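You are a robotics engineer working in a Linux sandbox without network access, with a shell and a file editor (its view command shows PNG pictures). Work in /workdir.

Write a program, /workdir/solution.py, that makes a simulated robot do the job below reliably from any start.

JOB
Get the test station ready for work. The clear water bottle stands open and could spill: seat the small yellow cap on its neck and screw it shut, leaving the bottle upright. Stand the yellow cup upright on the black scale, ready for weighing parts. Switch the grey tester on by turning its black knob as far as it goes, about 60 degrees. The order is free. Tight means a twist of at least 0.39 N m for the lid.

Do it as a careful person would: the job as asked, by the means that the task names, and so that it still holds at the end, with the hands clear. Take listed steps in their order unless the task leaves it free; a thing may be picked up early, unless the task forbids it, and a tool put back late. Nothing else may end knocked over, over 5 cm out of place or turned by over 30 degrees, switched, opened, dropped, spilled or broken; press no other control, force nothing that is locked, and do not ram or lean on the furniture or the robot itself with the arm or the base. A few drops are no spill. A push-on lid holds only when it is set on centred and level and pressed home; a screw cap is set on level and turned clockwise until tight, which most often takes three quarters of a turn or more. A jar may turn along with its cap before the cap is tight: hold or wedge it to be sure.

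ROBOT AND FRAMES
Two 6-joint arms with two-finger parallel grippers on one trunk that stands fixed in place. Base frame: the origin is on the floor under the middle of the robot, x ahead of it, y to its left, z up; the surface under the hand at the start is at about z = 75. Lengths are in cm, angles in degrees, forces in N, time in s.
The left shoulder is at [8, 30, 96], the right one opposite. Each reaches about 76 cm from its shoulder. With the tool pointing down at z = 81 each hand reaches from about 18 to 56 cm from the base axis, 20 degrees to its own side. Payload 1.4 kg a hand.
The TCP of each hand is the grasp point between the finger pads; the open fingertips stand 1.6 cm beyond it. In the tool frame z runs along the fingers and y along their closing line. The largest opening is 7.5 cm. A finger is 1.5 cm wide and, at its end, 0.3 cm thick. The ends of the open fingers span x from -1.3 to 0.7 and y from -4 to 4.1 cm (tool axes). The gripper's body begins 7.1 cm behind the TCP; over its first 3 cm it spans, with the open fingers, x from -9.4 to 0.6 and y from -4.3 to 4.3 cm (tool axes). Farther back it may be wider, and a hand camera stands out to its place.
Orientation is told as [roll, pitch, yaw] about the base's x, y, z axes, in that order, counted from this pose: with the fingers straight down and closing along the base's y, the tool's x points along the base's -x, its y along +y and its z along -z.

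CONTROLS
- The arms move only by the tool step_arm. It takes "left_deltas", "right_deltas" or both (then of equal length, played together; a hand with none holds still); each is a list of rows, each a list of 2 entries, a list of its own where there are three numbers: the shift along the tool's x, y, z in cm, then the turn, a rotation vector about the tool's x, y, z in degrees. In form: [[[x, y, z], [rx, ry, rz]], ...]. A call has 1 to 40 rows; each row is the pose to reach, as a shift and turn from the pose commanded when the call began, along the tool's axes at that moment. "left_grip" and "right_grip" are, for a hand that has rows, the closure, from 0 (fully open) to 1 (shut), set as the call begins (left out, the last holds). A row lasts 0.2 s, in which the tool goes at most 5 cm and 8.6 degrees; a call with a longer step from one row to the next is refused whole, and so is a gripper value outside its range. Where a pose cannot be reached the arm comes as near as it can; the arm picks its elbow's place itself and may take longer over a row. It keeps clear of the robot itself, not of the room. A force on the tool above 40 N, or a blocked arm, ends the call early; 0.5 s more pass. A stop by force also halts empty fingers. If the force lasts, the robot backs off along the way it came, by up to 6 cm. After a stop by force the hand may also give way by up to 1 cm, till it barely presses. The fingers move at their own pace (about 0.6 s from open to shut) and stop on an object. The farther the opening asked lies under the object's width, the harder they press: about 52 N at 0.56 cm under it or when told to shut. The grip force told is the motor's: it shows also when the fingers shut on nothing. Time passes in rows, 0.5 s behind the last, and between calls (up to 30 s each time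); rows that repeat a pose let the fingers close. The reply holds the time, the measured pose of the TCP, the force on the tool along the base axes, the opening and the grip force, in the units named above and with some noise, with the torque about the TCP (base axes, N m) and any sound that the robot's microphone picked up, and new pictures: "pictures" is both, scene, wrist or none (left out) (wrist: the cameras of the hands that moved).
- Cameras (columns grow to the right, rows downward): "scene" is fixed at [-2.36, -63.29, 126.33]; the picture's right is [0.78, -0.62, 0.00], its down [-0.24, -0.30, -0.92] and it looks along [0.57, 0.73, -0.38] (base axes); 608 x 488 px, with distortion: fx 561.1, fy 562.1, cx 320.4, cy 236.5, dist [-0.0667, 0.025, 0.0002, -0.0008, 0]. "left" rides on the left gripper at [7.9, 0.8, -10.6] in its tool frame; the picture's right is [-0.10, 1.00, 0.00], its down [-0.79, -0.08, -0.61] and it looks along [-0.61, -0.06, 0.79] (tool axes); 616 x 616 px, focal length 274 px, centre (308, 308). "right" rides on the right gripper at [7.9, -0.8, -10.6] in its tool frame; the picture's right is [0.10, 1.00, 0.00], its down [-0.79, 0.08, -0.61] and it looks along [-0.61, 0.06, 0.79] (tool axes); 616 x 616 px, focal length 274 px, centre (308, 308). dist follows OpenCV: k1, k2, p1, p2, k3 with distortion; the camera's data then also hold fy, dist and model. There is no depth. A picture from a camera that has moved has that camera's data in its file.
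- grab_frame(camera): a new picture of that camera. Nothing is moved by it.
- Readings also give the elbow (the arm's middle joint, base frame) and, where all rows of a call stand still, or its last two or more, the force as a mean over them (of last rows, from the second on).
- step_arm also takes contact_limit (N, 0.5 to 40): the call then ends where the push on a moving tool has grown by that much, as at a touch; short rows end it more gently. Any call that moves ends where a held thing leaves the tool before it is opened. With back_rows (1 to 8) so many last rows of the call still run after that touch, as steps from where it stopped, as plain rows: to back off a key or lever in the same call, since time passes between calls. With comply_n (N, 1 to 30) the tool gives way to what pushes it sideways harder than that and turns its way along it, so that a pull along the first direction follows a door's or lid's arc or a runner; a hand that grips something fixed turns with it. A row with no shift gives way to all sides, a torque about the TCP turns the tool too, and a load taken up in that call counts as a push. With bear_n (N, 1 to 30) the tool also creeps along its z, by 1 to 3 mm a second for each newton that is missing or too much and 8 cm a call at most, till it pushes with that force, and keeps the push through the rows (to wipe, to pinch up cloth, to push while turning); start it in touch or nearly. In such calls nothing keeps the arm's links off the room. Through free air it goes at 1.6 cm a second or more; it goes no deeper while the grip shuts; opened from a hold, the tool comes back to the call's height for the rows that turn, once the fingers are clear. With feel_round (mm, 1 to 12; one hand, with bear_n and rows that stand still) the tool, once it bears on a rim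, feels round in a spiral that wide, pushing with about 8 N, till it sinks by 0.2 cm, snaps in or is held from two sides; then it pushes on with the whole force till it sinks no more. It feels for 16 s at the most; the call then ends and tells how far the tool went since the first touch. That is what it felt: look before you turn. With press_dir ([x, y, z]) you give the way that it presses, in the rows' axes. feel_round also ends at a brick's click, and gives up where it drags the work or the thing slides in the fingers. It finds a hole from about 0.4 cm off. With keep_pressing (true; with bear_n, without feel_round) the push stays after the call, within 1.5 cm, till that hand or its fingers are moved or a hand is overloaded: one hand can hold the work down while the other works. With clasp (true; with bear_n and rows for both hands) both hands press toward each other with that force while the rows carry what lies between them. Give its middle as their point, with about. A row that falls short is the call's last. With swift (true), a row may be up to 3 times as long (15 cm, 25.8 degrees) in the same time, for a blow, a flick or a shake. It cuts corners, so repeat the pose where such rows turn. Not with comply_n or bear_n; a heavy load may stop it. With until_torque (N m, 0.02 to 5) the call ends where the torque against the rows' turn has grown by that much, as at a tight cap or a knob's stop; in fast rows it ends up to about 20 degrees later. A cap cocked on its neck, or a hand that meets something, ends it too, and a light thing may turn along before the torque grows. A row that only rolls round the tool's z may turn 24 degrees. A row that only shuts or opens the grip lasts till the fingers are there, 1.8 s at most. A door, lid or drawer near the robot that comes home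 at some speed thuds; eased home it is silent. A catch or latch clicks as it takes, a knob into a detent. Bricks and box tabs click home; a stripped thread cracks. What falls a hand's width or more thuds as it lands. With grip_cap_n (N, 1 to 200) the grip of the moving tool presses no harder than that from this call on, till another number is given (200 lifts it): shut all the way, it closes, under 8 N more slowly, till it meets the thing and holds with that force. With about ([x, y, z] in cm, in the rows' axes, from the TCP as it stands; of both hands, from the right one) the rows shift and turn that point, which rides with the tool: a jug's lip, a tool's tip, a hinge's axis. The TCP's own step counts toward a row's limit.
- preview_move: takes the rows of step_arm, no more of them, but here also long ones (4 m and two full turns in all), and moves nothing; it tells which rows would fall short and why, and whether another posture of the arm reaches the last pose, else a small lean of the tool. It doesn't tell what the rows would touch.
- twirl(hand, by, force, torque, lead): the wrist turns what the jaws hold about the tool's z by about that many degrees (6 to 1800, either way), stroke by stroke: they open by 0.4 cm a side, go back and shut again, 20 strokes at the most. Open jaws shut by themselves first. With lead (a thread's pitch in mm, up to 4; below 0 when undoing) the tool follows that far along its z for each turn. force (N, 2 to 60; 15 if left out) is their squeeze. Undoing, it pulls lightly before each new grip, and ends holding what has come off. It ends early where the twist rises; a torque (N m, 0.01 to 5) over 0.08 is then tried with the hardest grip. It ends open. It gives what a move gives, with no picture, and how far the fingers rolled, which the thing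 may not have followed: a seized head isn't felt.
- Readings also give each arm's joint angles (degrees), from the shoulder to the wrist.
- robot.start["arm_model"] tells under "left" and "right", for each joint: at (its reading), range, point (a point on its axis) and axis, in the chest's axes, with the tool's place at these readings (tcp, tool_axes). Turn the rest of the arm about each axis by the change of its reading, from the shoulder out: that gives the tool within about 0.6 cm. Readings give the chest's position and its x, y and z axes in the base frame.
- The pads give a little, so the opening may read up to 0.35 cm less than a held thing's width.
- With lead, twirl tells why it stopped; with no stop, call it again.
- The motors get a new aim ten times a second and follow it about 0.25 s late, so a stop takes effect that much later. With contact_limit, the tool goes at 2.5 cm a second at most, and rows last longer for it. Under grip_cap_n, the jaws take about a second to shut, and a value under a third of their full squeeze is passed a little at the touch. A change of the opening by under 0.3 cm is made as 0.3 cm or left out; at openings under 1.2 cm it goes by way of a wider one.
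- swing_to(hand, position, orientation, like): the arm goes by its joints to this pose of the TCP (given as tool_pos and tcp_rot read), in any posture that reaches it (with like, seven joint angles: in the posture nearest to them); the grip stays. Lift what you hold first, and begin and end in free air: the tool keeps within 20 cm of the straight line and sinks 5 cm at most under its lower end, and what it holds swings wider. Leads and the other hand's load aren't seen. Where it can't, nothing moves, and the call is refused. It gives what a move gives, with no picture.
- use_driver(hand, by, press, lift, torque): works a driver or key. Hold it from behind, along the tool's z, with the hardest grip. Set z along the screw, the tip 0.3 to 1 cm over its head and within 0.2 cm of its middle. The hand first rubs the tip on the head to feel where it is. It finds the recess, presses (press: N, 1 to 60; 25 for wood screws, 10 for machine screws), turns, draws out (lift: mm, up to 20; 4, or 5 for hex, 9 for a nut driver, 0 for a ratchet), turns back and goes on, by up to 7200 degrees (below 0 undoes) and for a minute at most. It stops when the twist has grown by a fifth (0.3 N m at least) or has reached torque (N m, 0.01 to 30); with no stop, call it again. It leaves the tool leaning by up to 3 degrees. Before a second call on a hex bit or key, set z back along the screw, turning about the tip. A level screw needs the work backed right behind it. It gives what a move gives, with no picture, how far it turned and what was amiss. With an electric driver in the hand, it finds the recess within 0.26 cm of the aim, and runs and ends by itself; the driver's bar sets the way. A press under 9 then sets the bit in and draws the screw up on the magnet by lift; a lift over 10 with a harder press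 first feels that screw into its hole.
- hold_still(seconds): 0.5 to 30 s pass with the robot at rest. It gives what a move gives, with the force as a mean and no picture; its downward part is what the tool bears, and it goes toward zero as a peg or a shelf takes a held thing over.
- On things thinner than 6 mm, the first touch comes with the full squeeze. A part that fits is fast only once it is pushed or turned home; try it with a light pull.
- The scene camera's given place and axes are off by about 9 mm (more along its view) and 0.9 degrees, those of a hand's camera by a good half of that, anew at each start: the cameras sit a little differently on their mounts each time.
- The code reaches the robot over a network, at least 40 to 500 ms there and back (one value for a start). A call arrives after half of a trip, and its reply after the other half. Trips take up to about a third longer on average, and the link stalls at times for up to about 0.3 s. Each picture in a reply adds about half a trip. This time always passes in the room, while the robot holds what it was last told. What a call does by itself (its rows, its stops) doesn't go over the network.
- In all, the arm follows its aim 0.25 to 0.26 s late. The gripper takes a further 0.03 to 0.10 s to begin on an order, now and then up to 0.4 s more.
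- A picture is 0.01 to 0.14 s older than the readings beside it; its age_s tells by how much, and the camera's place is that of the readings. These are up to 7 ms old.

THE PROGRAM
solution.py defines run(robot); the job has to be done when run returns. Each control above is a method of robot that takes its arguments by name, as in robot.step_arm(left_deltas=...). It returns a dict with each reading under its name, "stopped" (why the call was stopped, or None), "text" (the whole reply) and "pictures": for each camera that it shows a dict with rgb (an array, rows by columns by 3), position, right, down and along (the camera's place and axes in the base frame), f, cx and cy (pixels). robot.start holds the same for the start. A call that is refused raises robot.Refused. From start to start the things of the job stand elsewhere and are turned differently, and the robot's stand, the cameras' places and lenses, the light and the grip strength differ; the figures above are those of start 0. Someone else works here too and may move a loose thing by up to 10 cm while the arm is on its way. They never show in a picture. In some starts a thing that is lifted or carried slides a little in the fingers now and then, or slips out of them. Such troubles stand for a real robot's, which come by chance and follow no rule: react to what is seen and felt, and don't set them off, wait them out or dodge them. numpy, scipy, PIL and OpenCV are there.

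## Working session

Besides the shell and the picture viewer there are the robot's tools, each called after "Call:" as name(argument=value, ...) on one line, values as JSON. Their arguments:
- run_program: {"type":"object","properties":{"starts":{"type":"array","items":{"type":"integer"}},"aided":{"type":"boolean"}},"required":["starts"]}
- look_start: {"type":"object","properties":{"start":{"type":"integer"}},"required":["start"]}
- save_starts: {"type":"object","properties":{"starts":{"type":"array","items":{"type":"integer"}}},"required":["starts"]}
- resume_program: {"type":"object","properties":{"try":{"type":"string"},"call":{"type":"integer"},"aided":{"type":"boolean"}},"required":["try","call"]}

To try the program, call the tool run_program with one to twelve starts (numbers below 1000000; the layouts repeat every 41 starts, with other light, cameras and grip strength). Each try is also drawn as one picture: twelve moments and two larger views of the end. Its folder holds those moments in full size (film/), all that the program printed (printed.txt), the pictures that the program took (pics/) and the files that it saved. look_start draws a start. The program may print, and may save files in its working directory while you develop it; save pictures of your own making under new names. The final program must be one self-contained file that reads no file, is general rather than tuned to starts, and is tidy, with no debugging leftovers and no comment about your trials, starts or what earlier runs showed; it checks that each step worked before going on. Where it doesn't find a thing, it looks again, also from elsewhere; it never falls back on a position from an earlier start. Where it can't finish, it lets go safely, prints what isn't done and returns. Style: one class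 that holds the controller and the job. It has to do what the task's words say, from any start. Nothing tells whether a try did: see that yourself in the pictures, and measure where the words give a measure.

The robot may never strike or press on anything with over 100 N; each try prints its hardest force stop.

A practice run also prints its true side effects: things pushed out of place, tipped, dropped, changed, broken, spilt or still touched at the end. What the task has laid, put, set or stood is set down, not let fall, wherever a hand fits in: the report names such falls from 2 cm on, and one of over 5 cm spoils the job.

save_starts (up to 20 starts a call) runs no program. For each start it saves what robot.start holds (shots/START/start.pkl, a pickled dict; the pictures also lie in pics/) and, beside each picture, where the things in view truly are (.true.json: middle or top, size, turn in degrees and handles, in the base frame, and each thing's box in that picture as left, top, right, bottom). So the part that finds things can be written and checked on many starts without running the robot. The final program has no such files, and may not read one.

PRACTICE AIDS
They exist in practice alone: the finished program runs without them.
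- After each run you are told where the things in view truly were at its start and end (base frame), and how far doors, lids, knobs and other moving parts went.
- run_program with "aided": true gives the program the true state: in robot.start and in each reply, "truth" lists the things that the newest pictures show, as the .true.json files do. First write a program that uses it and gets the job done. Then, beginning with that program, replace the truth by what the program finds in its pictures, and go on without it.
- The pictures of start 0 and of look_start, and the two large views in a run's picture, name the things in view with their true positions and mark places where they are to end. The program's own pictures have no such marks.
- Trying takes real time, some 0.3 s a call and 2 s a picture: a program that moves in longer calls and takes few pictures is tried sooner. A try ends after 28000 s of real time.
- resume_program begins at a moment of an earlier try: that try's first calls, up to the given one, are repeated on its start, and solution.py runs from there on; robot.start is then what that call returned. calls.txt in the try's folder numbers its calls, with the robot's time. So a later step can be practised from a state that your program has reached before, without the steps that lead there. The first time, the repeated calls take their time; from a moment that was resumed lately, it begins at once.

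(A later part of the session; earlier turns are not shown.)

```bash
cd /workdir && cat src/b_see.py
```

```text
# The left hand camera's nominal mount and the open gripper's edges that it sees (tool frame).
# The right hand is the mirror image of the left.
FOCAL, CENTRE, PIXELS = 274.5, 307.5, 616
LENS_PLACE = np.array([8.0, 0.8, -10.63])
LENS_AXES = Rotation.from_matrix(
    [[-0.097, -0.787, -0.609], [0.995, -0.077, -0.060], [0.0, -0.612, 0.791]]).as_matrix()
GRIPPER_EDGES = np.array([
    [-0.35, -3.65, 1.42, -6.08, -4.03, -4.69], [0.72, -4.0, 1.31, 0.69, -4.48, -1.13],
    [0.71, -4.51, -1.3, 0.72, -6.2, -5.36], [0.7, -6.24, -5.47, 0.7, -6.26, -6.15],
    [0.11, -6.21, -6.26, -4.86, -6.2, -6.25], [-0.58, 3.73, 1.25, -4.69, 3.98, -3.28],
    [0.69, 4.11, 1.24, 0.71, 4.53, -1.15], [0.75, 4.59, -1.47, 0.72, 6.02, -4.88],
    [0.57, 6.2, -5.2, 0.58, 6.22, -6.92], [0.74, 6.3, -6.95, -3.32, 6.34, -6.92],
    [0.8, 0.95, -6.46, 0.79, 2.75, -6.45], [-0.07, 0.19, -6.46, 0.46, 0.27, -7.34],
    [0.07, -2.19, -7.11, 0.03, 0.39, -7.1], [-3.16, -3.66, -8.63, -9.25, -3.74, -8.59],
    [-1.79, 3.72, -8.63, -8.06, 3.72, -8.63], [0.61, -4.24, 1.7, 0.77, -3.88, 1.37],
    [0.3, 4.2, 2.16, 0.62, 4.05, 1.58]]).reshape(-1, 2, 3)

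# Sizes of the things, from the middle of their foot. The tester's origin lies under its knob
# and the scale's under its middle; their x points away from the user.
CAP_RADIUS, CAP_HEIGHT = 1.55, 1.35
CUP_FOOT, CUP_RIM, CUP_HEIGHT = 2.88, 3.69, 10.1
BOTTLE_RADIUS, BOTTLE_HEIGHT = 3.25, 21.3
RING_RADIUS, RING_FOOT, RING_TOP = 1.53, 19.95, 20.3
SCALE_HEIGHT, PAN_MIDDLE = 1.8, np.array([1.9, 0.0, 1.8])
KNOB_HEIGHT = 4.0
YELLOW, BRIGHT, DARK, ANY = range(4)


def lathe(*profile):
    """Points of a body of revolution, from pairs of radius and height."""
    turn = np.linspace(0, 2 * np.pi, 72, endpoint=False)
    return np.vstack([np.c_[r * np.cos(turn), r * np.sin(turn), np.full(72, z)] for r, z in profile])


def block(xs, ys, zs):
    return np.array(list(itertools.product(xs, ys, zs)), float)


def part(points, contrast, count, least, keep="all", halo=0.0):
    """A convex piece whose outline shows by a contrast at the least share of so many points.

    keep tells which stretch of the outline counts, halo by how many pixels blur widens it.
    """
    return {"points": points, "contrast": contrast, "count": count, "least": least, "keep": keep, "halo": halo}


RING = lathe((RING_RADIUS, RING_FOOT), (RING_RADIUS, RING_TOP))
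SHAPES = {
    "tester": [part(block((-6.7, -2.29), (-1.88, 3.72), (0.89,)), YELLOW, 20, 0.75),
               part(block((-6.7, -2.29), (4.69, 10.32), (0.89,)), YELLOW, 20, 0.75),
               part(block((0.12,), (-3.4, 11.82), (0.97, 7.3)), BRIGHT, 32, 0.65, "front"),
               part(lathe((1.16, 0.0))[:, ::-1] + [-0.03, 0.0, KNOB_HEIGHT], DARK, 12, 0.0, "front")],
    "scale": [part(block((-9.8, -7.4), (-3.0, 3.0), (1.9,)), BRIGHT, 24, 0.8, halo=0.35),
              part(np.vstack([lathe((2.0, 1.72)) + corner for corner in block((-8.92, 8.92), (-6.45, 6.45), (0.0,))]),
                   ANY, 40, 0.6, halo=0.35)],
    "cup": [part(lathe((2.63, 0.0), (CUP_FOOT, 0.25), (CUP_RIM, CUP_HEIGHT)), YELLOW, 60, 0.82, halo=0.25)],
    "bottle": [part(RING, YELLOW, 48, 0.8, "collar", halo=1.0),
               part(lathe((BOTTLE_RADIUS, 6.9), (BOTTLE_RADIUS, 11.3)), ANY, 64, 0.55, "sides", halo=0.2),
               part(lathe((BOTTLE_RADIUS, 6.78)), ANY, 24, 0.4, "near")],
    "neck": [part(RING, YELLOW, 64, 0.75, "collar", halo=0.5)],
    "cap": [part(lathe((CAP_RADIUS, 0.0), (CAP_RADIUS, 1.23), (1.45, CAP_HEIGHT)), YELLOW, 40, 0.9)],
}


def project(view, points):
    local = (points - view["place"]) @ view["axes"]
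    return CENTRE + FOCAL * local[..., :2] / np.maximum(local[..., 2:], 0.5)


def cast(view, pixels, height):
    """Where the rays through these pixels meet a level plane (far off if they never do)."""
    rays = np.concatenate([(pixels - CENTRE) / FOCAL, np.ones(pixels.shape[:-1] + (1,))], -1) @ view["axes"].T
    reach = (height - view["place"][2]) / np.where(rays[..., 2:] == 0, 1e-9, rays[..., 2:])
    return view["place"] + rays * np.where(reach > 0, reach, 1e4)


def sample(image, pixels, order=1):
    return map_coordinates(image, [pixels[..., 1], pixels[..., 0]], order=order, mode="nearest")


def in_sight(view, pixels):
    inside = np.all((pixels > 3) & (pixels < PIXELS - 4), -1)
    return inside & (sample(view["hidden"], pixels, 0) == 0)


def peak_offsets(response, offsets):
    """The strength and the sub-pixel place of the highest peak in each row."""
    top = response.max(1, keepdims=True)
    near = abs(offsets - offsets[response.argmax(1)][:, None]) < 2
    weight = np.maximum(response - 0.7 * top, 0) * near
    return top[:, 0], weight @ offsets / (weight.sum(1) + 1e-9)


def fit_mount(hand, images):
    """The place and axes of a hand's camera in its tool frame, from the gripper's own edges."""
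    tensor = 0.0
    for image in images:
        level = cv2.GaussianBlur(np.log(np.float32(image[:, ::SIDE[hand]]) + 12), (0, 0), 0.8)
        gx, gy = cv2.Sobel(level, -1, 1, 0) / 8, cv2.Sobel(level, -1, 0, 1) / 8
        terms = np.dstack([(gx * gx).sum(2), (gx * gy).sum(2), (gy * gy).sum(2)])
        size = np.sqrt(terms[..., :1] + terms[..., 2:] + 1e-9)
        tensor = tensor + terms / (size * (0.06 + size)) / len(images)

    def strength(field, pixels, normal, order):
        xx, xy, yy = (sample(field[..., k], pixels, order) for k in range(3))
        return xx * normal[..., 0] ** 2 + 2 * xy * normal[..., 0] * normal[..., 1] + yy * normal[..., 1] ** 2

    counts = [8] * 15 + [2, 2]
    edges = np.repeat(GRIPPER_EDGES, counts, 0)
    along = np.concatenate([(np.arange(n) + 0.5) / n for n in counts])[:, None]
    points = edges[:, 0] + along * (edges[:, 1] - edges[:, 0])
    view = {"place": LENS_PLACE, "axes": LENS_AXES}
    normal = unit(project(view, edges[:, 1]) - project(view, edges[:, 0]))[:, ::-1] * [1, -1]
    shifts = block(*[np.arange(-1.95, 2, 0.15)] * 3)
    shifts = shifts[norm(shifts) < 2.2]
    score = strength(cv2.GaussianBlur(tensor, (0, 0), 2.5), project(view, points - shifts[:, None]), normal, 0)
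    error = np.r_[0.0, 0.0, 0.0, shifts[score.mean(1).argmax()]]

    def seen(e):
        return project({"place": LENS_PLACE + e[3:], "axes": rotation(e[:3]) @ LENS_AXES}, points)

    for width in (7, 5, 3, 2, 2):
        offsets = np.arange(-width, width + 0.1, 0.25)
        pixels = seen(error)
        top, gap = peak_offsets(
            strength(tensor, pixels[:, None] + offsets[:, None] * normal[:, None], normal[:, None], 1), offsets)
        slope = np.stack([((seen(error + step) - pixels) * normal).sum(1) for step in np.eye(6) * 1e-3], 1) * 1e3
        change = np.zeros(6)
        for _ in range(5):
            weight = (top > 0.2) / (1 + ((gap - slope @ change) * 5 / width) ** 2)
            change = np.linalg.solve(slope.T * weight @ slope + np.eye(6), slope.T * weight @ gap - error)
        error += change
    mirror = np.array([1.0, SIDE[hand], 1.0])
    axes = mirror[:, None] * (rotation(error[:3]) @ LENS_AXES) * [SIDE[hand], 1.0, 1.0]
    return mirror * (LENS_PLACE + error[3:]), axes


def gripper_mask(mount, gap):
    """The pixels that the hand's own fingers and body hide."""
    finger = np.array([[0.8, -0.1, 1.7], [-0.8, -0.1, 1.7], [0.8, 0.5, 1.7], [0.8, 1.0, -1.2], [0.8, 2.7, -5.3],
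                       [0.8, 2.7, -7.0], [0.8, -0.1, -7.0], [-9.4, -0.1, -6.0], [-9.4, 2.7, -7.0]])
    bodies = [(finger + [0, gap / 2, 0]) * [1, side, 1] for side in (-1, 1)]
    bodies.append(block((0.9, -9.4), (-4.4, 4.4), (-6.3, -12.5)))
    mask = np.zeros((PIXELS, PIXELS), np.uint8)
    for body in bodies:
        pixels = project({"place": mount[0], "axes": mount[1]}, body)
        cv2.fillConvexPoly(mask, cv2.convexHull(np.int32(pixels)), 1)
    return cv2.dilate(mask, np.ones((5, 5)))


def picture_layers(rgb):
    """The colours and the layers in which the things stand out."""
    colour = cv2.GaussianBlur(np.float32(rgb), (0, 0), 0.7)
    grey = colour.mean(2)
    yellow = colour[..., :2].min(2) - colour[..., 2]
    return {"colour": colour, "grey": grey, "yellowness": yellow / (grey + 15),
            "layers": (yellow, grey + colour[..., 0] - colour[..., 2], -grey)}


def outline(view, parts, foot, axes):
    """Points along the outlines of a thing's parts, with their outward normals and part numbers."""
    found = []
    toward = view["place"] - foot
    for index, piece in enumerate(parts):
        points = foot + piece["points"] @ axes.T
        if ((points - view["place"]) @ view["axes"][:, 2]).min() < 2:
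            continue
        if piece["keep"] == "front" and unit(toward) @ axes[:, 0] > -0.3:
            continue
        if piece["keep"] == "collar" and unit(view["place"] - points.mean(0)) @ axes[:, 2] < -0.15:
            continue
        corners = points[cv2.convexHull(np.float32(project(view, points)), returnPoints=False)[:, 0]]
        corners = np.vstack([corners, corners[:1]])
        sides = np.diff(project(view, corners), axis=0)
        run = np.r_[0, np.cumsum(norm(sides))]
        at = (np.arange(piece["count"]) + 0.5) * run[-1] / piece["count"]
        k = np.clip(np.searchsorted(run, at) - 1, 0, len(sides) - 1)
        chord = corners[k + 1] - corners[k]
        spots = corners[k] + ((at - run[k]) / (norm(sides)[k] + 1e-9))[:, None] * chord
        keep = np.ones(len(spots), bool)
        if piece["keep"] in ("near", "collar"):
            keep = ((spots - foot) @ axes)[:, :2] @ unit((toward @ axes)[:2]) > -0.2
        elif piece["keep"] == "sides":
            keep = abs(unit(chord) @ axes[:, 2]) > 0.9
        found.append((spots[keep], unit(sides[k])[keep, ::-1] * [1, -1], np.full(keep.sum(), index)))
    if not found:
        return np.zeros((0, 3)), np.zeros((0, 2)), np.zeros(0, int)
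    return tuple(np.concatenate(column) for column in zip(*found))


def contrast(view, kinds, inner, outer, order):
    """How well each pair of pixels shows the kind of edge that is looked for there."""
    out = np.zeros(inner.shape[:-1])
    for kind in set(kinds):
        rows = kinds == kind
        layers = view["layers"][kind:kind + 1] or [view["colour"][..., k] for k in range(3)]
        steps = np.stack([sample(one, inner[rows], order) - sample(one, outer[rows], order) for one in layers], -1)
        out[rows] = steps[..., 0] if kind != ANY else 0.6 * norm(steps) + 2 * abs(steps[..., 1] - steps[..., 0])
    return out


def pixel_slope(view, points, normal):
    """How far each point's image moves along its normal for a shift of the point."""
    local = (points - view["place"]) @ view["axes"]
    slope = np.c_[normal, -(normal * local[:, :2]).sum(1) / local[:, 2]] * FOCAL / local[:, 2:]
    return slope @ view["axes"].T


def fit_shape(view, parts, foot, axes, spread=1.2, give=(3.0, 3.0, 6.0)):
    """Moves a thing's outline onto the picture's edges; give is how readily it turns about x, y, z."""
    points, normal, index = outline(view, parts, foot, axes)
    if in_sight(view, project(view, points)).sum() < 10:
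        return None
    contrasts, halos = (np.array([piece[key] for piece in parts]) for key in ("contrast", "halo"))
    ray = points.mean(0) - view["place"]
    across = unit(np.cross(ray, view["axes"][:, 1]))
    grid = np.linspace(-spread, spread, 11)
    shifts = block(grid, grid, grid[1::2] * 2) @ np.array([across, np.cross(unit(ray), across), unit(ray)])
    pixels = project(view, points[:, None] + shifts)
    reach = np.clip(0.12 * spread * FOCAL / norm(ray), 1.5, 4.0) * normal[:, None]
    score = np.clip(contrast(view, contrasts[index], pixels - reach, pixels + reach, 0), 0, 40)
    score = np.where(in_sight(view, pixels), score, 10).mean(0) - 0.3 * norm(shifts) / spread
    foot, first_axes = foot + shifts[score.argmax()], axes
    stiffness = np.diag(np.r_[1 / np.radians(give), 0.5, 0.5, 0.5] ** 2) * 0.25
    for width in (5.0, 4.0, 3.0, 2.0, 2.0):
        points, normal, index = outline(view, parts, foot, axes)
        pixels = project(view, points)
        shown = in_sight(view, pixels)
        if shown.sum() < 10:
            return None
        offsets = np.arange(-width, width + 0.1, 0.25)
        line = pixels[:, None] + offsets[:, None] * normal[:, None]
        top, gap = peak_offsets(
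            contrast(view, contrasts[index], line - normal[:, None], line + normal[:, None], 1), offsets)
        sharp = shown & (top > 5 + 0.08 * sample(view["grey"], pixels)) & (abs(gap) < width - 0.4)
        gap, middle = gap - halos[index], points.mean(0)
        slope = pixel_slope(view, points, normal)
        slope = np.c_[np.cross(points - middle, slope), slope]
        turned, change = np.r_[np.radians(rotvec(axes @ first_axes.T)), 0, 0, 0], np.zeros(6)
        for _ in range(5):
            weight = sharp / (1 + ((gap - slope @ change) * 3.5 / width) ** 2)
            change = np.linalg.solve(slope.T * weight @ slope + stiffness, slope.T * weight @ gap - stiffness @ turned)
        turn = rotation(np.degrees(change[:3]))
        foot, axes = middle + turn @ (foot - middle) + change[3:], turn @ axes
    good = sharp & (abs(gap - slope @ change) < 0.7 + 8.0 / norm(ray))
    tally = [np.bincount(index[rows], minlength=len(parts)) for rows in (good, shown, slice(None))]
    points = middle + (points - middle) @ turn.T + change[3:]
    return {"foot": foot, "axes": axes, "support": tally[0] / np.maximum(tally[1], 1),
            "shown": tally[1] / np.maximum(tally[2], 1), "range": norm(ray),
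            "points": ((points - foot) @ axes)[good], "pixels": (pixels + gap[:, None] * normal)[good],
            "normal": normal[good], "part": index[good]}


def blobs(view, mask, least=12):
    """The outer contours of a mask's patches, away from the gripper."""
    contours = cv2.findContours(np.uint8(mask & (view["hidden"] == 0)), cv2.RETR_EXTERNAL, cv2.CHAIN_APPROX_NONE)[0]
    return [np.float64(cv2.convexHull(c)[:, 0]) for c in contours if len(c) >= least]


def area(polygon):
    return cv2.contourArea(cv2.convexHull(np.float32(polygon)))


def round_guesses(view, name):
    """Feet at which the cap, the cup or the bottle's ring would make one of the yellow patches."""
    body = SHAPES[name][0]["points"]
    for patch in blobs(view, view["yellowness"] > 0.3):
        foot = cast(view, (patch.min(0) + patch.max(0)) / 2, TABLE + body[:, 2].mean()) * [1, 1, 0] + TABLE * UP
        if norm(foot - view["place"]) < 75:
            ratio = area(patch) / (area(project(view, foot + body)) + 1)
            if (0.12 if name == "bottle" else 0.45) < ratio < 1.8:
                yield foot, 0.0


def flat_guesses(view, mask, points):
    """Feet and headings at which a level rectangle of a thing would make one of the mask's patches."""
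    width, length = np.ptp(points[:, :2], axis=0)
    for patch in blobs(view, mask, 24):
        flat = cast(view, patch, TABLE + points[0, 2])[:, :2]
        middle, size, angle = cv2.minAreaRect(np.float32(flat))
        sized = 0.7 < max(size) / length < 1.4 and 0.6 < min(size) / width < 1.5
        if sized and area(flat) > 0.7 * np.prod(size) and norm(middle - view["place"][:2]) < 70:
            outward = bearing(np.array(middle))
            heading = outward + (angle + 90 * (size[0] > size[1]) - outward + 90) % 180 - 90
            yield np.r_[middle, TABLE] - about(2, heading) @ points.mean(0) * [1, 1, 0], heading


def guesses(view, name):
    """Rough feet and headings at which the picture may show this thing."""
    if name == "tester":
        pads = [piece["points"] for piece in SHAPES[name][:2]]
        yellow = np.uint8(view["yellowness"] > 0.25)
        yield from flat_guesses(view, cv2.morphologyEx(yellow, cv2.MORPH_CLOSE, np.ones((9, 9))) > 0, np.vstack(pads))
        for pad in pads:
            yield from flat_guesses(view, yellow > 0, pad)
    elif name == "scale":
        around = cv2.medianBlur(np.uint8(view["grey"]), 61)
        lit = cv2.morphologyEx(np.uint8(view["grey"] > 1.45 * around + 12), cv2.MORPH_CLOSE, np.ones((3, 3)))
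        yield from flat_guesses(view, lit > 0, SHAPES[name][0]["points"])
    elif name != "neck":
        yield from round_guesses(view, name)


def trust(name, fit):
    """2 where the edges show a thing beyond doubt, 1 where they only bear out what was expected, else 0."""
    if fit is None:
        return 0
    shown, least = fit["shown"], np.array([piece["least"] for piece in SHAPES[name]])
    spare = np.where(shown < 0.3, 1.0, fit["support"] - least).min()
    partly = shown[0] > 0.55 or shown[1] > 0.85 if name == "bottle" else shown.max() > 0.4
    return 2 if shown[:2].min() > 0.55 and spare >= 0 else int(partly and spare >= -0.1)


def cap_gap(view, foot):
    """The clear stretch of neck between the bottle's ring and the cap above it; infinite if either doesn't show."""
    step = 0.04
    front = about(2, np.arange(-14.0, 15, 7)) @ unit((view["place"] - foot) * [1, 1, 0]) * CAP_RADIUS
    pixels = project(view, foot + front[:, None] + np.outer(np.arange(19.0, 24.0, step), UP))
    yellow = np.median(sample(view["yellowness"], pixels), 0)
    ring, clear, cap = (np.convolve(yellow, np.ones(n) / n, "valid") for n in (10, 3, 28))
    rings, caps = np.triu_indices(len(cap), 12)
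    best = (ring[rings] + cap[caps] - 0.5 * clear[caps - 3] + 0.5 * yellow[caps + 1]).argmax()
    return (caps[best] - rings[best] - 10) * step if min(ring[rings[best]], cap[caps[best]]) > 0.25 else np.inf
```

```bash
cd /workdir && cat src/c_job.py
```

```text
# One estimate holds what is unknown. For each arm: the errors of its six joint readings, the shift of
# its base, and a shift and turn of the hand that hold only near the present posture. For each thing:
# the place of its foot and its heading.
ARM = {"left": np.arange(15), "right": np.arange(15, 30)}
THINGS = ("tester", "scale", "cup", "bottle", "cap")
SLOT = {name: 30 + 4 * k + np.arange(4) for k, name in enumerate(THINGS)}
SLOT["neck"] = SLOT["bottle"]
JOINT_DOUBT = np.array([0.7, 0.8, 1.0, 3.2, 1.8, 2.6])
LOCAL_DOUBT = np.array([0.12, 0.12, 0.12, 0.3, 0.3, 0.3])

# For each obstacle: the clearance that must be kept, the one that is wished for, and the weight of that wish.
MARGINS = {"table": (0.0, 3.0, 2.0), "stand": (1.5, 4.0, 5.0), "arm": (1.2, 7.0, 15.0), "bottle": (1.3, 6.0, 40.0),
           "cup": (1.0, 5.0, 15.0), "tester": (0.8, 4.0, 10.0), "scale": (0.8, 3.0, 10.0), "cap": (0.3, 2.0, 3.0),
           "unseen bottle": (1.0, 3.0, 5.0), "moved bottle": (-np.inf, 2.0, 0.4), "moved cup": (-np.inf, 2.0, 0.15),
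           "joints": (0.0, 10.0, 4.0), "mount": (0.8, 3.5, 10.0)}
POSTS = {"bottle": ((BOTTLE_RADIUS, 15.5), (2.6, 18.0), (1.6, BOTTLE_HEIGHT + 0.5)),
         "cup": ((CUP_RIM, CUP_HEIGHT),), "cap": ((CAP_RADIUS, CAP_HEIGHT),)}
CUP_FILL = np.array([[3.3, 3.0], [5.5, 3.4], [8.0, 3.8]])
BOXES = {"tester": (((0.1, -3.4, 0), (13, 11.9, 7.5)), ((-0.9, 7.6, 2.7), (0, 9.4, 4.5)), ((-7.5, -3.4, 0), (0, 11.9, 0.9))),
         "scale": (((-11, -8.5, 0), (11, 8.5, 2.1)),)}
CLUTTER_HEIGHT = 14.0

# For each loose thing: the opening to come in with, the least and the most it reads when held, and the squeeze.
MAX_GAP = 7.5
GRIPS = {"cup": (4.5, 0.08, 2.0, 25.0), "cap": (4.7, 2.8, 3.4, 25.0), "neck": (4.5, 2.8, 3.4, 60.0),
         "bottle": (MAX_GAP, 5.2, 6.8, 42.0)}

# Poses of the left hand that sweep its side of the bench from above the bottle's height.
SURVEY = np.array([[30, 48, 103, 55, 22, 0], [46, 40, 103, 25, 25, 0], [44, 22, 103, -50, 28, 0],
                   [47, 15, 103, -8, 25, 0], [30, 16, 104, -10, 15, 0]], float)
PARKED = np.array([30, 38, 104, 15, 25, 0], float)
MIRROR = {hand: np.array([1, side, 1, side, 1, side]) for hand, side in SIDE.items()}

FINGERTIP = np.array([0.7, 0.0, 1.6])
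CAP_SEATED = 20.65
BOTTLE_GRASP = np.array([0.0, 0.0, 11.0, 0.0, 85.0, 0.0])

# The ways in to the things, as shifts from the grasp: ahead, to the left and up.
WAYS = {"cup": np.array([[-1.0, 0.0, 8.0], [0.0, 0.0, 3.5], [0.0, 0.0, 0.0]]),
        "cap": np.array([[-1.0, 0.0, 7.0], [0.0, 0.0, 3.0], [0.0, 0.0, 0.0]]),
        "neck": np.array([[0.0, 0.0, 5.1], [0.0, 0.0, 4.0], [0.0, 0.0, 0.0]]),
        "bottle": np.array([[-12.0, 0.0, 3.0], [-8.5, 0.0, 0.7], [0.0, 0.0, 0.0]])}

# The fingertips' way at the knob: the place in the tester's frame and how far short of it they stand.
PUSH_WAY = np.array([[-0.8, 2.0, 0.0, 6.0], [-0.8, 2.0, 0.0, 2.0], [-0.4, 2.0, 0.0, 0.0], [-0.4, 0.6, 0.0, 0.0],
                     [-0.4, -0.6, 0.0, 0.0], [-1.4, 0.6, 0.0, 1.0]])
PUSHES = ((0.2, 9.0), (0.35, 11.0), (0.0, 12.0), (0.2, 14.0))
TIGHT = 0.68
SEATED_GAP, HOME_GAP = 0.8, 0.34
CAP_PITCHES = (18, 30, 42, 48, 52)


def cap_grasp(pitch):
    """The fingertips just above the table on either side of the cap."""
    return posed(np.array([-0.1 - 0.012 * (42 - pitch), 0.0, 0.12]), [0.0, pitch, 0.0], FINGERTIP)


def leaned(grasp, lean):
    """A grasp of the cap with the hand turned about the cap's middle by this rotation vector."""
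    middle, turn = CAP_HEIGHT / 2 * UP, rotation(lean)
    return grasp_of(pose_of(middle + turn @ (grasp[:3] - middle), turn @ axes_of(grasp)), np.zeros(3))


def neck_grasp(pitch):
    """The fingers on either side of the seated cap, reaching down past its edge."""
    return shifted(cap_grasp(pitch), (CAP_SEATED - 1.1) * UP)


def rim_grasp(side, pitch):
    """The fingers pinch the cup's sloping wall on its left (1) or right (-1), one inside and one outside."""
    sin, cos = np.sin(np.radians(pitch)), np.cos(np.radians(pitch))
    depth = min(2.0, 3.4 * cos / sin)
    behind = depth * sin / cos
    ahead = 1.5 * cos + max(depth - 1.5 * sin, 0) * (8.6 * cos - 7.1 * sin) / (8.6 * sin + 7.1 * cos)
    lean = about(0, -4.7 * side)
    axes = lean @ facing(0.0, pitch)
    tip = np.array([0.0, side * (CUP_RIM - 0.2), CUP_HEIGHT]) + lean @ [(behind - ahead) / 2, 0.0, -depth]
    return grasp_of(pose_of(tip - axes @ FINGERTIP, axes), np.zeros(3))


def way_in(name, poses):
    """For any array of poses at a thing, the poses by which the hand comes in."""
    return shifted(poses[..., None, :], WAYS[name] @ flip(about(2, poses[..., 3])))


def chosen(plans, complaint):
    """The rest of the plan whose cost, its first entry, is least."""
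    cost, *plan = min(plans, key=lambda plan: plan[0], default=[np.inf])
    if np.isinf(cost):
        raise RuntimeError(complaint)
    return plan


class Job:
    """Drives both arms, keeps the estimate of the bench and does the three parts of the job."""

    def __init__(self, robot):
        self.robot = robot
        self.now = robot.start
        self.aim = {hand: self.joints(hand) for hand in SIDE}
        self.trim = {hand: np.zeros((2, 6)) for hand in SIDE}
        self.mount = {hand: (LENS_PLACE * [1, side, 1], LENS_AXES * np.outer([1, side, 1], [side, 1, 1]))
                      for hand, side in SIDE.items()}
        self.held = {hand: None for hand in SIDE}
        self.lifted = {hand: False for hand in SIDE}
        self.way_out = {hand: [] for hand in SIDE}
        self.grasp = {}
        self.view = {}
        self.known = {}
        self.cap_seated = False
        self.clicks = 0
        self.random = np.random.default_rng(0)
        self.state = np.zeros(30 + 4 * len(THINGS))
        self.doubt = np.zeros((len(self.state),) * 2)
        self.last_posture = dict(self.aim)
        for hand, q in self.aim.items():
            # At rest the TCP is read nearly right, so the base shift all but cancels the joint errors.
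            spread = np.diag(np.r_[JOINT_DOUBT, 0.4, 0.4, 0.4, LOCAL_DOUBT])
            spread[6:9, :6] = (forward(hand, q)[0] - forward(hand, q + np.diag(JOINT_DOUBT))[0]).T
            self.doubt[np.ix_(ARM[hand], ARM[hand])] = spread @ spread.T

    # Where the hands and the things are

    def joints(self, hand):
        axes = Rotation.from_euler("xyz", self.now[hand + "_tcp_rot"], degrees=True).as_matrix() @ TOOL_DOWN
        return inverse(hand, np.array(self.now[hand + "_tool_pos"]), axes)

    def gap(self, hand):
        return self.now[hand + "_finger_gap"]

    def tool(self, hand, q=None, state=None):
        """The true TCP, tool axes and arm points for the given or the present joint readings."""
        error = (self.state if state is None else state)[ARM[hand]]
        tcp, axes, points = forward(hand, (self.joints(hand) if q is None else q) + error[:6])
        shift = error[6:9] + error[9:12]
        return tcp + shift, rotation(error[12:]) @ axes, [point + shift for point in points]

    def solve(self, hand, poses):
        """The joint readings at which the hand truly has these poses."""
        error = self.state[ARM[hand]]
        axes = rotation(-error[12:]) @ axes_of(poses)
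        return inverse(hand, poses[..., :3] - error[6:9] - error[9:12], axes) - error[:6]

    def pose(self, hand):
        return pose_of(*self.tool(hand)[:2])

    def camera(self, hand, q=None, state=None):
        tcp, axes, _ = self.tool(hand, q, state)
        return {"place": tcp + axes @ self.mount[hand][0], "axes": axes @ self.mount[hand][1]}

    def foot(self, name):
        return self.state[SLOT[name][:3]]

    def heading(self, name):
        return self.state[SLOT[name][3]]

    def point(self, name, local):
        return self.foot(name) + np.asarray(local) @ about(2, self.heading(name)).T

    def afresh(self, name, foot, heading, lift):
        """The estimate with all forgotten about one thing but how high it stands."""
        state, doubt, slot = self.state.copy(), self.doubt.copy(), SLOT[name]
        state[slot] = foot[0], foot[1], TABLE + lift, heading
        doubt[slot], doubt[:, slot] = 0.0, 0.0
        doubt[slot, slot] = 100.0, 100.0, 0.07 ** 2, 400.0 * (name in ("tester", "scale"))
        return state, doubt

    def forget(self, name, near):
        """Gives up a thing's place; a search for it will begin near the given one."""
        self.state, self.doubt = self.afresh(name, near, 0.0, 0.0)
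        self.known = {other: far for other, far in self.known.items() if SLOT[other] is not SLOT[name]}

    def fuse(self, hand, name, fit, state, doubt):
        """A Kalman update from a thing's edges: its misfit, the new estimate and the new doubt."""
        q, slot = self.joints(hand), SLOT[name]

        def misfit(x):
            points = x[slot[:3]] + fit["points"] @ about(2, x[slot[3]]).T
            return ((project(self.camera(hand, q, x), points) - fit["pixels"]) * fit["normal"]).sum(1)

        count = len(fit["part"])
        noise = 0.3 * max(1.0, count / 16) * np.eye(count) + 0.1 * (fit["part"] == fit["part"][:, None])
        slope, best = np.zeros((count, len(state))), state
        for _ in range(3):
            base = misfit(best)
            for k in np.r_[ARM[hand], slot]:
                slope[:, k] = (misfit(best + 1e-3 * (np.arange(len(state)) == k)) - base) * 1e3
            surprise = slope @ (best - state) - base
            weights = np.linalg.inv(slope @ doubt @ slope.T + noise)
            gain = doubt @ slope.T @ weights
            best = state + gain @ surprise
        doubt = doubt - gain @ slope @ doubt
        return surprise @ weights @ surprise, best, (doubt + doubt.T) / 2

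    def sightings(self, view, name):
        """Fits of a thing: first where it is expected, then wherever else it may show."""
        if name in self.known and self.believable(view, name, self.foot(name)):
            for spread in (0.6, 2.0):
                fit = fit_shape(view, SHAPES[name], self.foot(name), about(2, self.heading(name)), spread)
                if trust(name, fit):
                    yield fit
        for foot, heading in guesses(view, name):
            nearer = norm(foot - view["place"]) < self.known.get(name, np.inf)
            if (nearer or norm(foot - self.foot(name)) < 15) and self.believable(view, name, foot):
                fit = fit_shape(view, SHAPES[name], foot, about(2, heading))
                if trust(name, fit) == 2:
                    yield fit

    def accept(self, hand, name, fit):
        """Takes a fit into the estimate if it agrees with it; only one beyond doubt may show a thing moved."""
        lift = SCALE_HEIGHT * (name in ("cup", "cap") and self.on_scale(fit["foot"], 0.0))
        moved = self.fuse(hand, name, fit, *self.afresh(name, fit["foot"], bearing(fit["axes"][:, 0]), lift))
        unmoved = self.fuse(hand, name, fit, self.state, self.doubt) if name in self.known else (np.inf,)
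        agrees = unmoved[0] < moved[0] + 7 * trust(name, fit)
        if moved[0] > 15 * trust(name, fit) or not (agrees or trust(name, fit) == 2):
            return False
        _, self.state, self.doubt = unmoved if agrees else moved
        self.known[name] = min(self.known.get(name, np.inf), fit["range"])
        return True

    def frame(self, hand, rgb):
        """A picture just taken, with the camera's place and the pixels that the hand hides."""
        return dict(picture_layers(rgb), hidden=gripper_mask(self.mount[hand], self.gap(hand)), **self.camera(hand))

    def study(self, hand, rgb, names, wary=False):
        """Improves the estimate from a picture just taken, the sure sightings first, and tells which things it shows."""
        q, local = self.joints(hand), ARM[hand][9:]
        kept = np.exp(-norm(q - self.last_posture[hand]) / 40)
        self.last_posture[hand] = q
        self.state[local] *= kept
        self.doubt[local] *= kept
        self.doubt[:, local] *= kept
        self.doubt[local, local] += (1 - kept ** 2) * LOCAL_DOUBT ** 2
        view = self.view[hand] = self.frame(hand, rgb)
        seen, unsure = set(), []
        for name in names:
            view.update(self.camera(hand))
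            for fit in self.sightings(view, name):
                if trust(name, fit) < 2:
                    unsure.append((name, fit))
                elif self.accept(hand, name, fit):
                    seen.add(name)
                    break
        for name, fit in unsure:
            if not wary and name not in seen and self.accept(hand, name, fit):
                seen.add(name)
        view.update(self.camera(hand))
        return seen

    def on_scale(self, foot, margin):
        return "scale" in self.known and box_distance(
            foot * [1, 1, 0], self.foot("scale"), self.heading("scale"), (-11, -8.5, -200), (11, 8.5, 200)) < -margin

    def believable(self, view, name, foot):
        """Nothing stands on the tester, and a cap seen through the bottle is not where it seems."""
        if name == "cap" and "bottle" in self.known:
            sight = np.linspace(view["place"], foot + UP, 40)
            if post_distance(sight, self.foot("bottle"), BOTTLE_RADIUS, 17.0).min() < 1.0:
                return False
        return name == "tester" or "tester" not in self.known or box_distance(
            foot * [1, 1, 0], self.foot("tester"), self.heading("tester"), (-7.5, -3.4, -200), (13, 11.8, 200)) > 0
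```

```bash
cd /workdir && cat src/d_move.py
```

```text
    # What the arms must keep clear of

    def body(self, hand, q, gap):
        """Centres and radii of spheres that fill the arm, the hand and a cup in it."""
        tcp, axes, (shoulder, elbow, knuckle, wrist, motor) = self.tool(hand, q)
        spheres = [(FINGER + [0, gap / 2, 0, 0]) * [1, side, 1, 1] for side in (-1, 1)]
        spheres.append(HAND_BODY * [1, SIDE[hand], 1, 1])
        if self.held[hand] == "cup":
            grasp, (heights, radii) = self.grasp[hand], CUP_FILL.T
            spheres.append(np.c_[(np.outer(heights, UP) - grasp[:3]) @ axes_of(grasp), radii])
        spheres = np.vstack(spheres)
        links = [shoulder + t * (elbow - shoulder) for t in (0.35, 0.7, 1.0)]
        links += [elbow + t * (knuckle - elbow) for t in (0.2, 0.4, 0.6, 0.8, 1.0)] + [wrist, motor]
        centres = np.concatenate([tcp[..., None, :] + spheres[:, :3] @ flip(axes), np.stack(links, -2)], -2)
        return centres, np.r_[spheres[:, 3], 4.0, 4.0, 5.0, 5.0, 4.5, 4.0, 3.8, 4.0, 3.3, 3.3]

    def distances(self, hand, points, other):
        """How far these points are from each obstacle; other is the other arm's joints and opening, if it counts."""
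        found = {"table": points[..., 2] - TABLE, "stand": box_distance(points, 0.0, 0.0, (-12, -43, 0), (17.5, 43, 86.5))}
        if other:
            centres, radii = self.body(OTHER[hand], *other)
            squares = (points ** 2).sum(-1)[..., None] - 2 * points @ centres.T + (centres ** 2).sum(1)
            found["arm"] = (np.sqrt(abs(squares)) - radii).min(-1)
        for name, posts in POSTS.items():
            if name in self.known and self.held[hand] != name:
                found[name] = np.min([post_distance(points, self.foot(name), *post) for post in posts], 0)
                if name != "cap" and name not in self.held.values():
                    found["moved " + name] = np.maximum(post_distance(points, self.foot(name), 13.0, posts[-1][1]), 0)
        for name, boxes in BOXES.items():
            if name in self.known:
                found[name] = np.min([box_distance(points, self.foot(name), self.heading(name), *b) for b in boxes], 0)
        if "bottle" not in self.known:
            found["unseen bottle"] = np.where(points[..., 0] > 20, points[..., 2] - TABLE - BOTTLE_HEIGHT, 50.0)
        return found

    def clearances(self, hand, q, gap=None, other=None):
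        """The room left to each obstacle for any array of joint readings, and how low the arm then is."""
        centres, radii = self.body(hand, q, self.gap(hand) if gap is None else gap)
        other = (self.joints(OTHER[hand]), self.gap(OTHER[hand])) if other is None else other
        found = {name: far - radii for name, far in self.distances(hand, centres, other).items()}
        room = {name: far.min(-1) for name, far in found.items()}
        room["joints"] = joint_slack(q)
        room["mount"] = (norm(centres - arm_base(hand) + 6.0 * UP) - radii)[..., :-10].min(-1) - 10.5
        return room, (np.clip(1 - found["table"] / CLUTTER_HEIGHT, 0, 1) ** 2).mean(-1)

    def risk(self, hand, poses, least=None, **options):
        """A cost for each pose, infinite where it can't be taken; least sets some margins anew or lifts them."""
        least, q = least or {}, self.solve(hand, poses)
        able = joint_slack(q) >= least.get("joints", 0.0)
        room, lowness = self.clearances(hand, q[able], **options)
        cost = np.full(able.shape, np.inf)
        cost[able] = lowness * 4.0 * (self.held[hand] != "cup")
        for name, far in room.items():
            needed, wished, weight = MARGINS[name]
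            needed = least.get(name, needed)
            if needed is not None:
                cost[able] += np.where(far < needed, np.inf, weight * np.maximum(1 - far / wished, 0) ** 2)
        return cost

    def route(self, hand, goal):
        """The stops of a cheap clear way to a pose; a cup in the hand is kept upright."""
        start = self.pose(hand)
        ends = self.clearances(hand, self.solve(hand, np.array([start, goal])))[0]
        least = {name: min(MARGINS[name][0] - 3 * (name == "joints"), far.min() - 0.3) for name, far in ends.items()}
        for count in (25, 50, 100):
            stops = start + self.random.choice([0, 0, 0.3, 0.5, 0.7, 1, 1], (20 * count, 1)) * change(start, goal)
            offsets = self.random.normal(size=stops.shape) * [4, 4, 12, 20, 15, 15]
            offsets[:, 2] = abs(offsets[:, 2])
            offsets[:, :2] += unit((arm_base(hand) - stops[:, :3])[:, :2]) * self.random.uniform(0, 14, (len(stops), 1))
            if self.held[hand] == "cup":
                offsets *= [2, 2, 0.4, 1, 0, 0]
            stops = stops + offsets * self.random.uniform(0.1, 1.6, (len(stops), 1))
            lifts = [shifted(end, np.outer([4, 9, 15, 22], UP)) for end in (start, goal)]
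            stops = np.vstack(lifts + [stops[stops[:, 4] > 8]])
            risk = self.risk(hand, stops, least)
            usable = np.flatnonzero(np.isfinite(risk))
            usable = np.union1d(usable[:2 * count], usable[np.argsort(risk[usable])[:count]])
            way = self.link(hand, np.vstack([start, stops[usable], goal]), np.r_[0.0, risk[usable], 0.0], least)
            if way is not None:
                return way
        raise RuntimeError(f"the {hand} arm finds no clear way")

    def link(self, hand, stops, risk, least):
        """The cheapest chain of straight legs from the first stop to the last; legs are checked only as needed."""
        length = span(change(stops[:, None], stops))
        cost, checked = 8 + length * (1 + (risk[:, None] + risk) / 3), np.zeros(length.shape, bool)
        for _ in range(300):
            total, before = dijkstra(cost, indices=0, return_predecessors=True)
            if np.isinf(total[-1]):
                break
            way = [len(stops) - 1]
            while way[0]:
                way.insert(0, before[way[0]])
            legs = [(i, j) for i, j in zip(way, way[1:]) if not checked[i, j]]
            if not legs:
                return stops[way[1:]]
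            for i, j in legs:
                poses = stops[i] + np.linspace(0, 1, int(length[i, j] / 1.5) + 3)[:, None] * change(stops[i], stops[j])
                cost[i, j] = cost[j, i] = 8 + length[i, j] * (1 + self.risk(hand, poses, least).mean())
                checked[i, j] = checked[j, i] = True
        return None

    # Moving

    def command(self, hand, aims, **options):
        """Sends joint aims as rows, split where a row would be too long, and tells why they were stopped, if so."""
        aims = np.vstack([self.aim[hand], aims])
        tcp, axes, _ = forward(hand, aims)
        size = np.maximum(norm(np.diff(tcp, axis=0)) / 4.5, norm(rotvec(flip(axes[:-1]) @ axes[1:])) / 7.8)
        aims = np.vstack([np.linspace(a, b, int(n) + 2)[1:] for a, b, n in zip(aims, aims[1:], size)])
        for first in range(0, len(aims), 40):
            tcp, axes, _ = forward(hand, np.vstack([self.aim[hand], aims[first:first + 40]]))
            rows = np.stack([(tcp[1:] - tcp[0]) @ axes[0], rotvec(axes[0].T @ axes[1:])], 1)
            self.now = self.robot.step_arm(**{hand + "_deltas": rows.tolist()}, **options)
            self.clicks += "click" in self.now["text"]
            if self.now["stopped"]:
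                self.aim[hand] = self.joints(hand)
                return self.now["stopped"]
            self.aim[hand] = aims[first:first + 40][-1]
            if "out of reach" in self.now["text"]:
                return self.regain(hand, self.aim[hand])

    def regain(self, hand, wanted):
        """After a row that fell short the commanded pose is unknown; this sets it to the measured one."""
        self.aim[hand] = self.joints(hand)
        self.robot.swing_to(hand=hand, position=self.now[hand + "_tool_pos"], orientation=self.now[hand + "_tcp_rot"],
                            like=self.now[hand + "_joint angles"])
        return "a pose is out of reach" if norm(forward(hand, wanted)[0] - self.now[hand + "_tool_pos"]) > 2.5 else None

    def drive(self, hand, track, free=True, **options):
        """Goes through joint readings, leading each joint by its friction, which a free move teaches anew."""
        q, track = self.joints(hand), np.clip(track, JOINT_LOW - JOINT_SPARE, JOINT_HIGH + JOINT_SPARE)
        self.trim[hand] *= np.exp(-norm(track[-1] - q) / 80)
        lead, way, aims = self.aim[hand] - q, np.zeros(6), []
        for target, step in zip(track, np.diff(np.vstack([q, track]), axis=0)):
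            low, high = np.outer([-1, 1], dead_band(target)) + self.trim[hand]
            way = np.clip(way + 12 * step, -1, 1)
            lead = np.clip(lead + 6 * step * (high - low), low, high)
            aims.append(target + lead)
        stopped = self.command(hand, aims, **options)
        if stopped and not ("until_torque" in options and "torque grew" in stopped):
            raise RuntimeError(f"the {hand} arm was stopped: {stopped}")
        if free:
            miss = np.clip(self.joints(hand) - track[-1], -0.8, 0.8) * (abs(way) > 0.99)
            self.trim[hand] -= miss * (0.4 + np.outer([-0.2, 0.2], way))
        return stopped

    def track(self, hand, poses):
        """The joint readings that come nearest to these poses, which must be all but within reach."""
        track = np.clip(self.solve(hand, poses), JOINT_LOW - JOINT_SPARE, JOINT_HIGH + JOINT_SPARE)
        if norm(self.tool(hand, track)[0] - poses[:, :3]).max() > 2.0:
            raise RuntimeError(f"a pose lies beyond the {hand} arm's reach")
        return track

    def follow(self, hand, poses, **options):
        return self.drive(hand, self.track(hand, poses), **options)

    def press(self, hand, poses, force, rise=6, **options):
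        """Goes through poses in touch with something, the push of the fingertips rising to this force over some rows."""
        track = self.track(hand, poses)
        tcp, axes, _ = self.tool(hand, track[:, None] + np.vstack([np.zeros(6), np.eye(6)]))
        tips = tcp + FINGERTIP[2] * axes[..., 2]
        give = np.degrees((tips[:, 1:] - tips[:, :1]) @ force / 100) / STIFFNESS
        share = np.minimum(np.arange(1, len(track) + 1) / rise, 1)[:, None]
        return self.drive(hand, track + share * give, free=False, **options)

    def move(self, hand, goal, pace=1.0, **options):
        """Goes straight to a pose, easing in and out, by about pace centimetres a row."""
        start = self.pose(hand)
        step = change(start, goal)
        t = np.linspace(0, 1, int(span(step * [1, 1, 1, 2, 2, 2]) / pace) + 4)[1:, None]
        self.follow(hand, start + step * (t * t * (3 - 2 * t) + np.sin(t * np.pi / 2)) / 2, **options)

    def reach(self, hand, goal, pace=0.6, within=0.15):
        """Goes straight to a pose and makes up for what is missed, chiefly with the joints that stick least."""
        self.move(hand, goal, pace)
        for _ in range(3):
            q = self.joints(hand)
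            tcp, axes, _ = self.tool(hand, np.vstack([q, q + np.eye(6)]))
            misses = np.c_[tcp - goal[:3], 0.07 * rotvec(axes @ axes_of(goal).T)]
            if norm(misses[0]) < within:
                return
            slope, damping = misses[1:] - misses[0], np.diag([0.05, 0.45, 0.3, 0.05, 0.05, 0.05]) ** 2
            step = -np.linalg.solve(slope @ slope.T + damping, slope @ misses[0])
            self.drive(hand, q + np.outer([0.5, 1, 1], step * (abs(step) > 0.07)))

    def travel(self, hand, goal, pace=2.4, within=0.5):
        if span(change(self.pose(hand), goal)) > within:
            for stop in self.route(hand, goal):
                self.move(hand, stop, pace)

    def withdraw(self, hand):
        """Takes the hand back out of a tight place by the way that it came in."""
        if self.way_out[hand]:
            # After a touch, the play in the joints may lie the other way.
            self.doubt[ARM[hand][9:], ARM[hand][9:]] += LOCAL_DOUBT ** 2
        while self.way_out[hand]:
            self.move(hand, self.way_out[hand].pop(), 0.8, free=False)

    def park(self, hand):
        self.withdraw(hand)
        self.travel(hand, PARKED * MIRROR[hand], within=3.0)

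    def grip(self, hand, gap, force=30.0):
        self.command(hand, [self.aim[hand]], **{hand + "_grip": 1 - gap / MAX_GAP, "grip_cap_n": force})

    # Looking

    def photograph(self, hand):
        self.command(hand, [self.aim[hand]], pictures="wrist")
        return self.now["pictures"][hand]["rgb"]

    def loose_names(self):
        return [name for name in THINGS if not (self.hand_with(name) or name == "cap" and self.cap_seated)]

    def look(self, hand):
        return self.study(hand, self.photograph(hand), self.loose_names())

    def survey(self):
        """Lifts both hands above the bottle's height, sweeps the bench and learns how the cameras sit."""
        for hand in SIDE:
            pose = self.pose(hand)
            start = np.r_[pose[:3], 0.0, 0.0, 0.0]
            goal = np.r_[pose[:2], max(pose[2], 102.5), 0.0, 28.0 if pose[0] < 45 else 36.0, 0.0]
            self.follow(hand, np.linspace(start, goal, 9)[1:])
        for hand in SIDE:
            replies = [self.robot.start]
            for pose in SURVEY * MIRROR[hand]:
                self.move(hand, pose, 2.8)
                self.photograph(hand)
                replies.append(self.now)
            images = [reply["pictures"][hand]["rgb"] for reply in replies]
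            self.mount[hand] = fit_mount(hand, images)
            for self.now, image in zip(replies, images):
                self.study(hand, image, self.loose_names(), wary=True)
            self.move(hand, PARKED * MIRROR[hand], 2.8)

    def find(self, *names):
        for name in names:
            if name not in self.known:
                self.search(name)

    def search(self, name):
        """Looks for a thing from ever new places, first about where it last was, till it is seen."""
        spots = block(np.arange(15, 91, 3.0), np.arange(-78, 79, 3.0), (TABLE,))
        hope = 0.02 + np.exp(-norm(spots - self.foot(name)) ** 2 / 300)
        heights = np.vstack([piece["points"] for piece in SHAPES[name]])[:, 2]
        poses, worth = {}, {}
        for hand in (hand for hand in SIDE if not self.held[hand]):
            grid = np.array(list(itertools.product(
                (22, 32, 42, 52), range(-10, 66, 15), (104,), range(-70, 71, 28), (15, 30, 45), (0,))), float)
            poses[hand] = (grid * MIRROR[hand])[np.isfinite(self.risk(hand, grid * MIRROR[hand], other=()))]
            hidden, rows = gripper_mask(self.mount[hand], self.gap(hand)), []
            for q in self.solve(hand, poses[hand]):
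                view = dict(self.camera(hand, q), hidden=hidden)
                shown = [in_sight(view, project(view, spots + z * UP)) for z in (heights.min(), heights.max())]
                rows.append(shown[0] * shown[1] * np.clip((55 - norm(spots - view["place"])) / 25, 0, 1))
            worth[hand] = np.array(rows)
        for _ in range(12 if worth else 0):
            hand = max(worth, key=lambda h: (worth[h] @ hope).max())
            best = (worth[hand] @ hope).argmax()
            if not self.held[OTHER[hand]]:
                self.park(OTHER[hand])
            hope = hope * (1 - 0.7 * worth[hand][best])
            worth[hand][best] = 0
            if np.isfinite(self.risk(hand, poses[hand][best])):
                self.travel(hand, poses[hand][best])
                if name in self.look(hand):
                    return
        raise RuntimeError(f"the {name} is nowhere to be seen")

    def sight(self, hand, name):
        """Looks at a thing that is about to be worked on, and gives up the plan if it is elsewhere."""
        was = self.foot(name)
        if name not in self.study(hand, self.photograph(hand), [name] if name == "neck" else self.loose_names()):
            self.forget(name, was)
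            raise RuntimeError(f"the {name} is not where it was")
        if norm(self.foot(name) - was) > 2.0:
            raise RuntimeError(f"the {name} has been moved")

    def check_grasp(self, hand, anew=True):
        """Makes sure that the held thing is still there, and measures how it now sits in the fingers."""
        name, grasp = self.held[hand], self.grasp[hand]
        if anew:
            self.look(hand)
        view = dict(self.view[hand], place=self.mount[hand][0], axes=self.mount[hand][1])
        foot = -grasp[:3] @ axes_of(grasp)
        for spread in (0.6, 1.5):
            fit = fit_shape(view, SHAPES[name], foot, axes_of(grasp).T, spread, (6.0, 6.0, 6.0))
            if trust(name, fit):
                # The fingers hide the cap's sides, so the picture doesn't tell how far off it is.
                blind = unit(foot - view["place"]) * (name == "cap")
                foot = fit["foot"] - blind * (blind @ (fit["foot"] - foot))
                lean = np.cross(axes_of(grasp)[2], fit["axes"][:, 2])
                axes = rotation(np.degrees(lean) * np.clip(norm(lean) / 0.04 - 1, 0, 1)) @ axes_of(grasp).T
                self.grasp[hand] = grasp_of(pose_of(-foot @ axes, axes.T), np.zeros(3))
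                return fit
        if self.gap(hand) < GRIPS[name][1]:
            self.forget(name, self.pose(hand))
            self.held[hand], self.lifted[hand] = None, False
            raise RuntimeError(f"the {name} has slipped out of the fingers")
```

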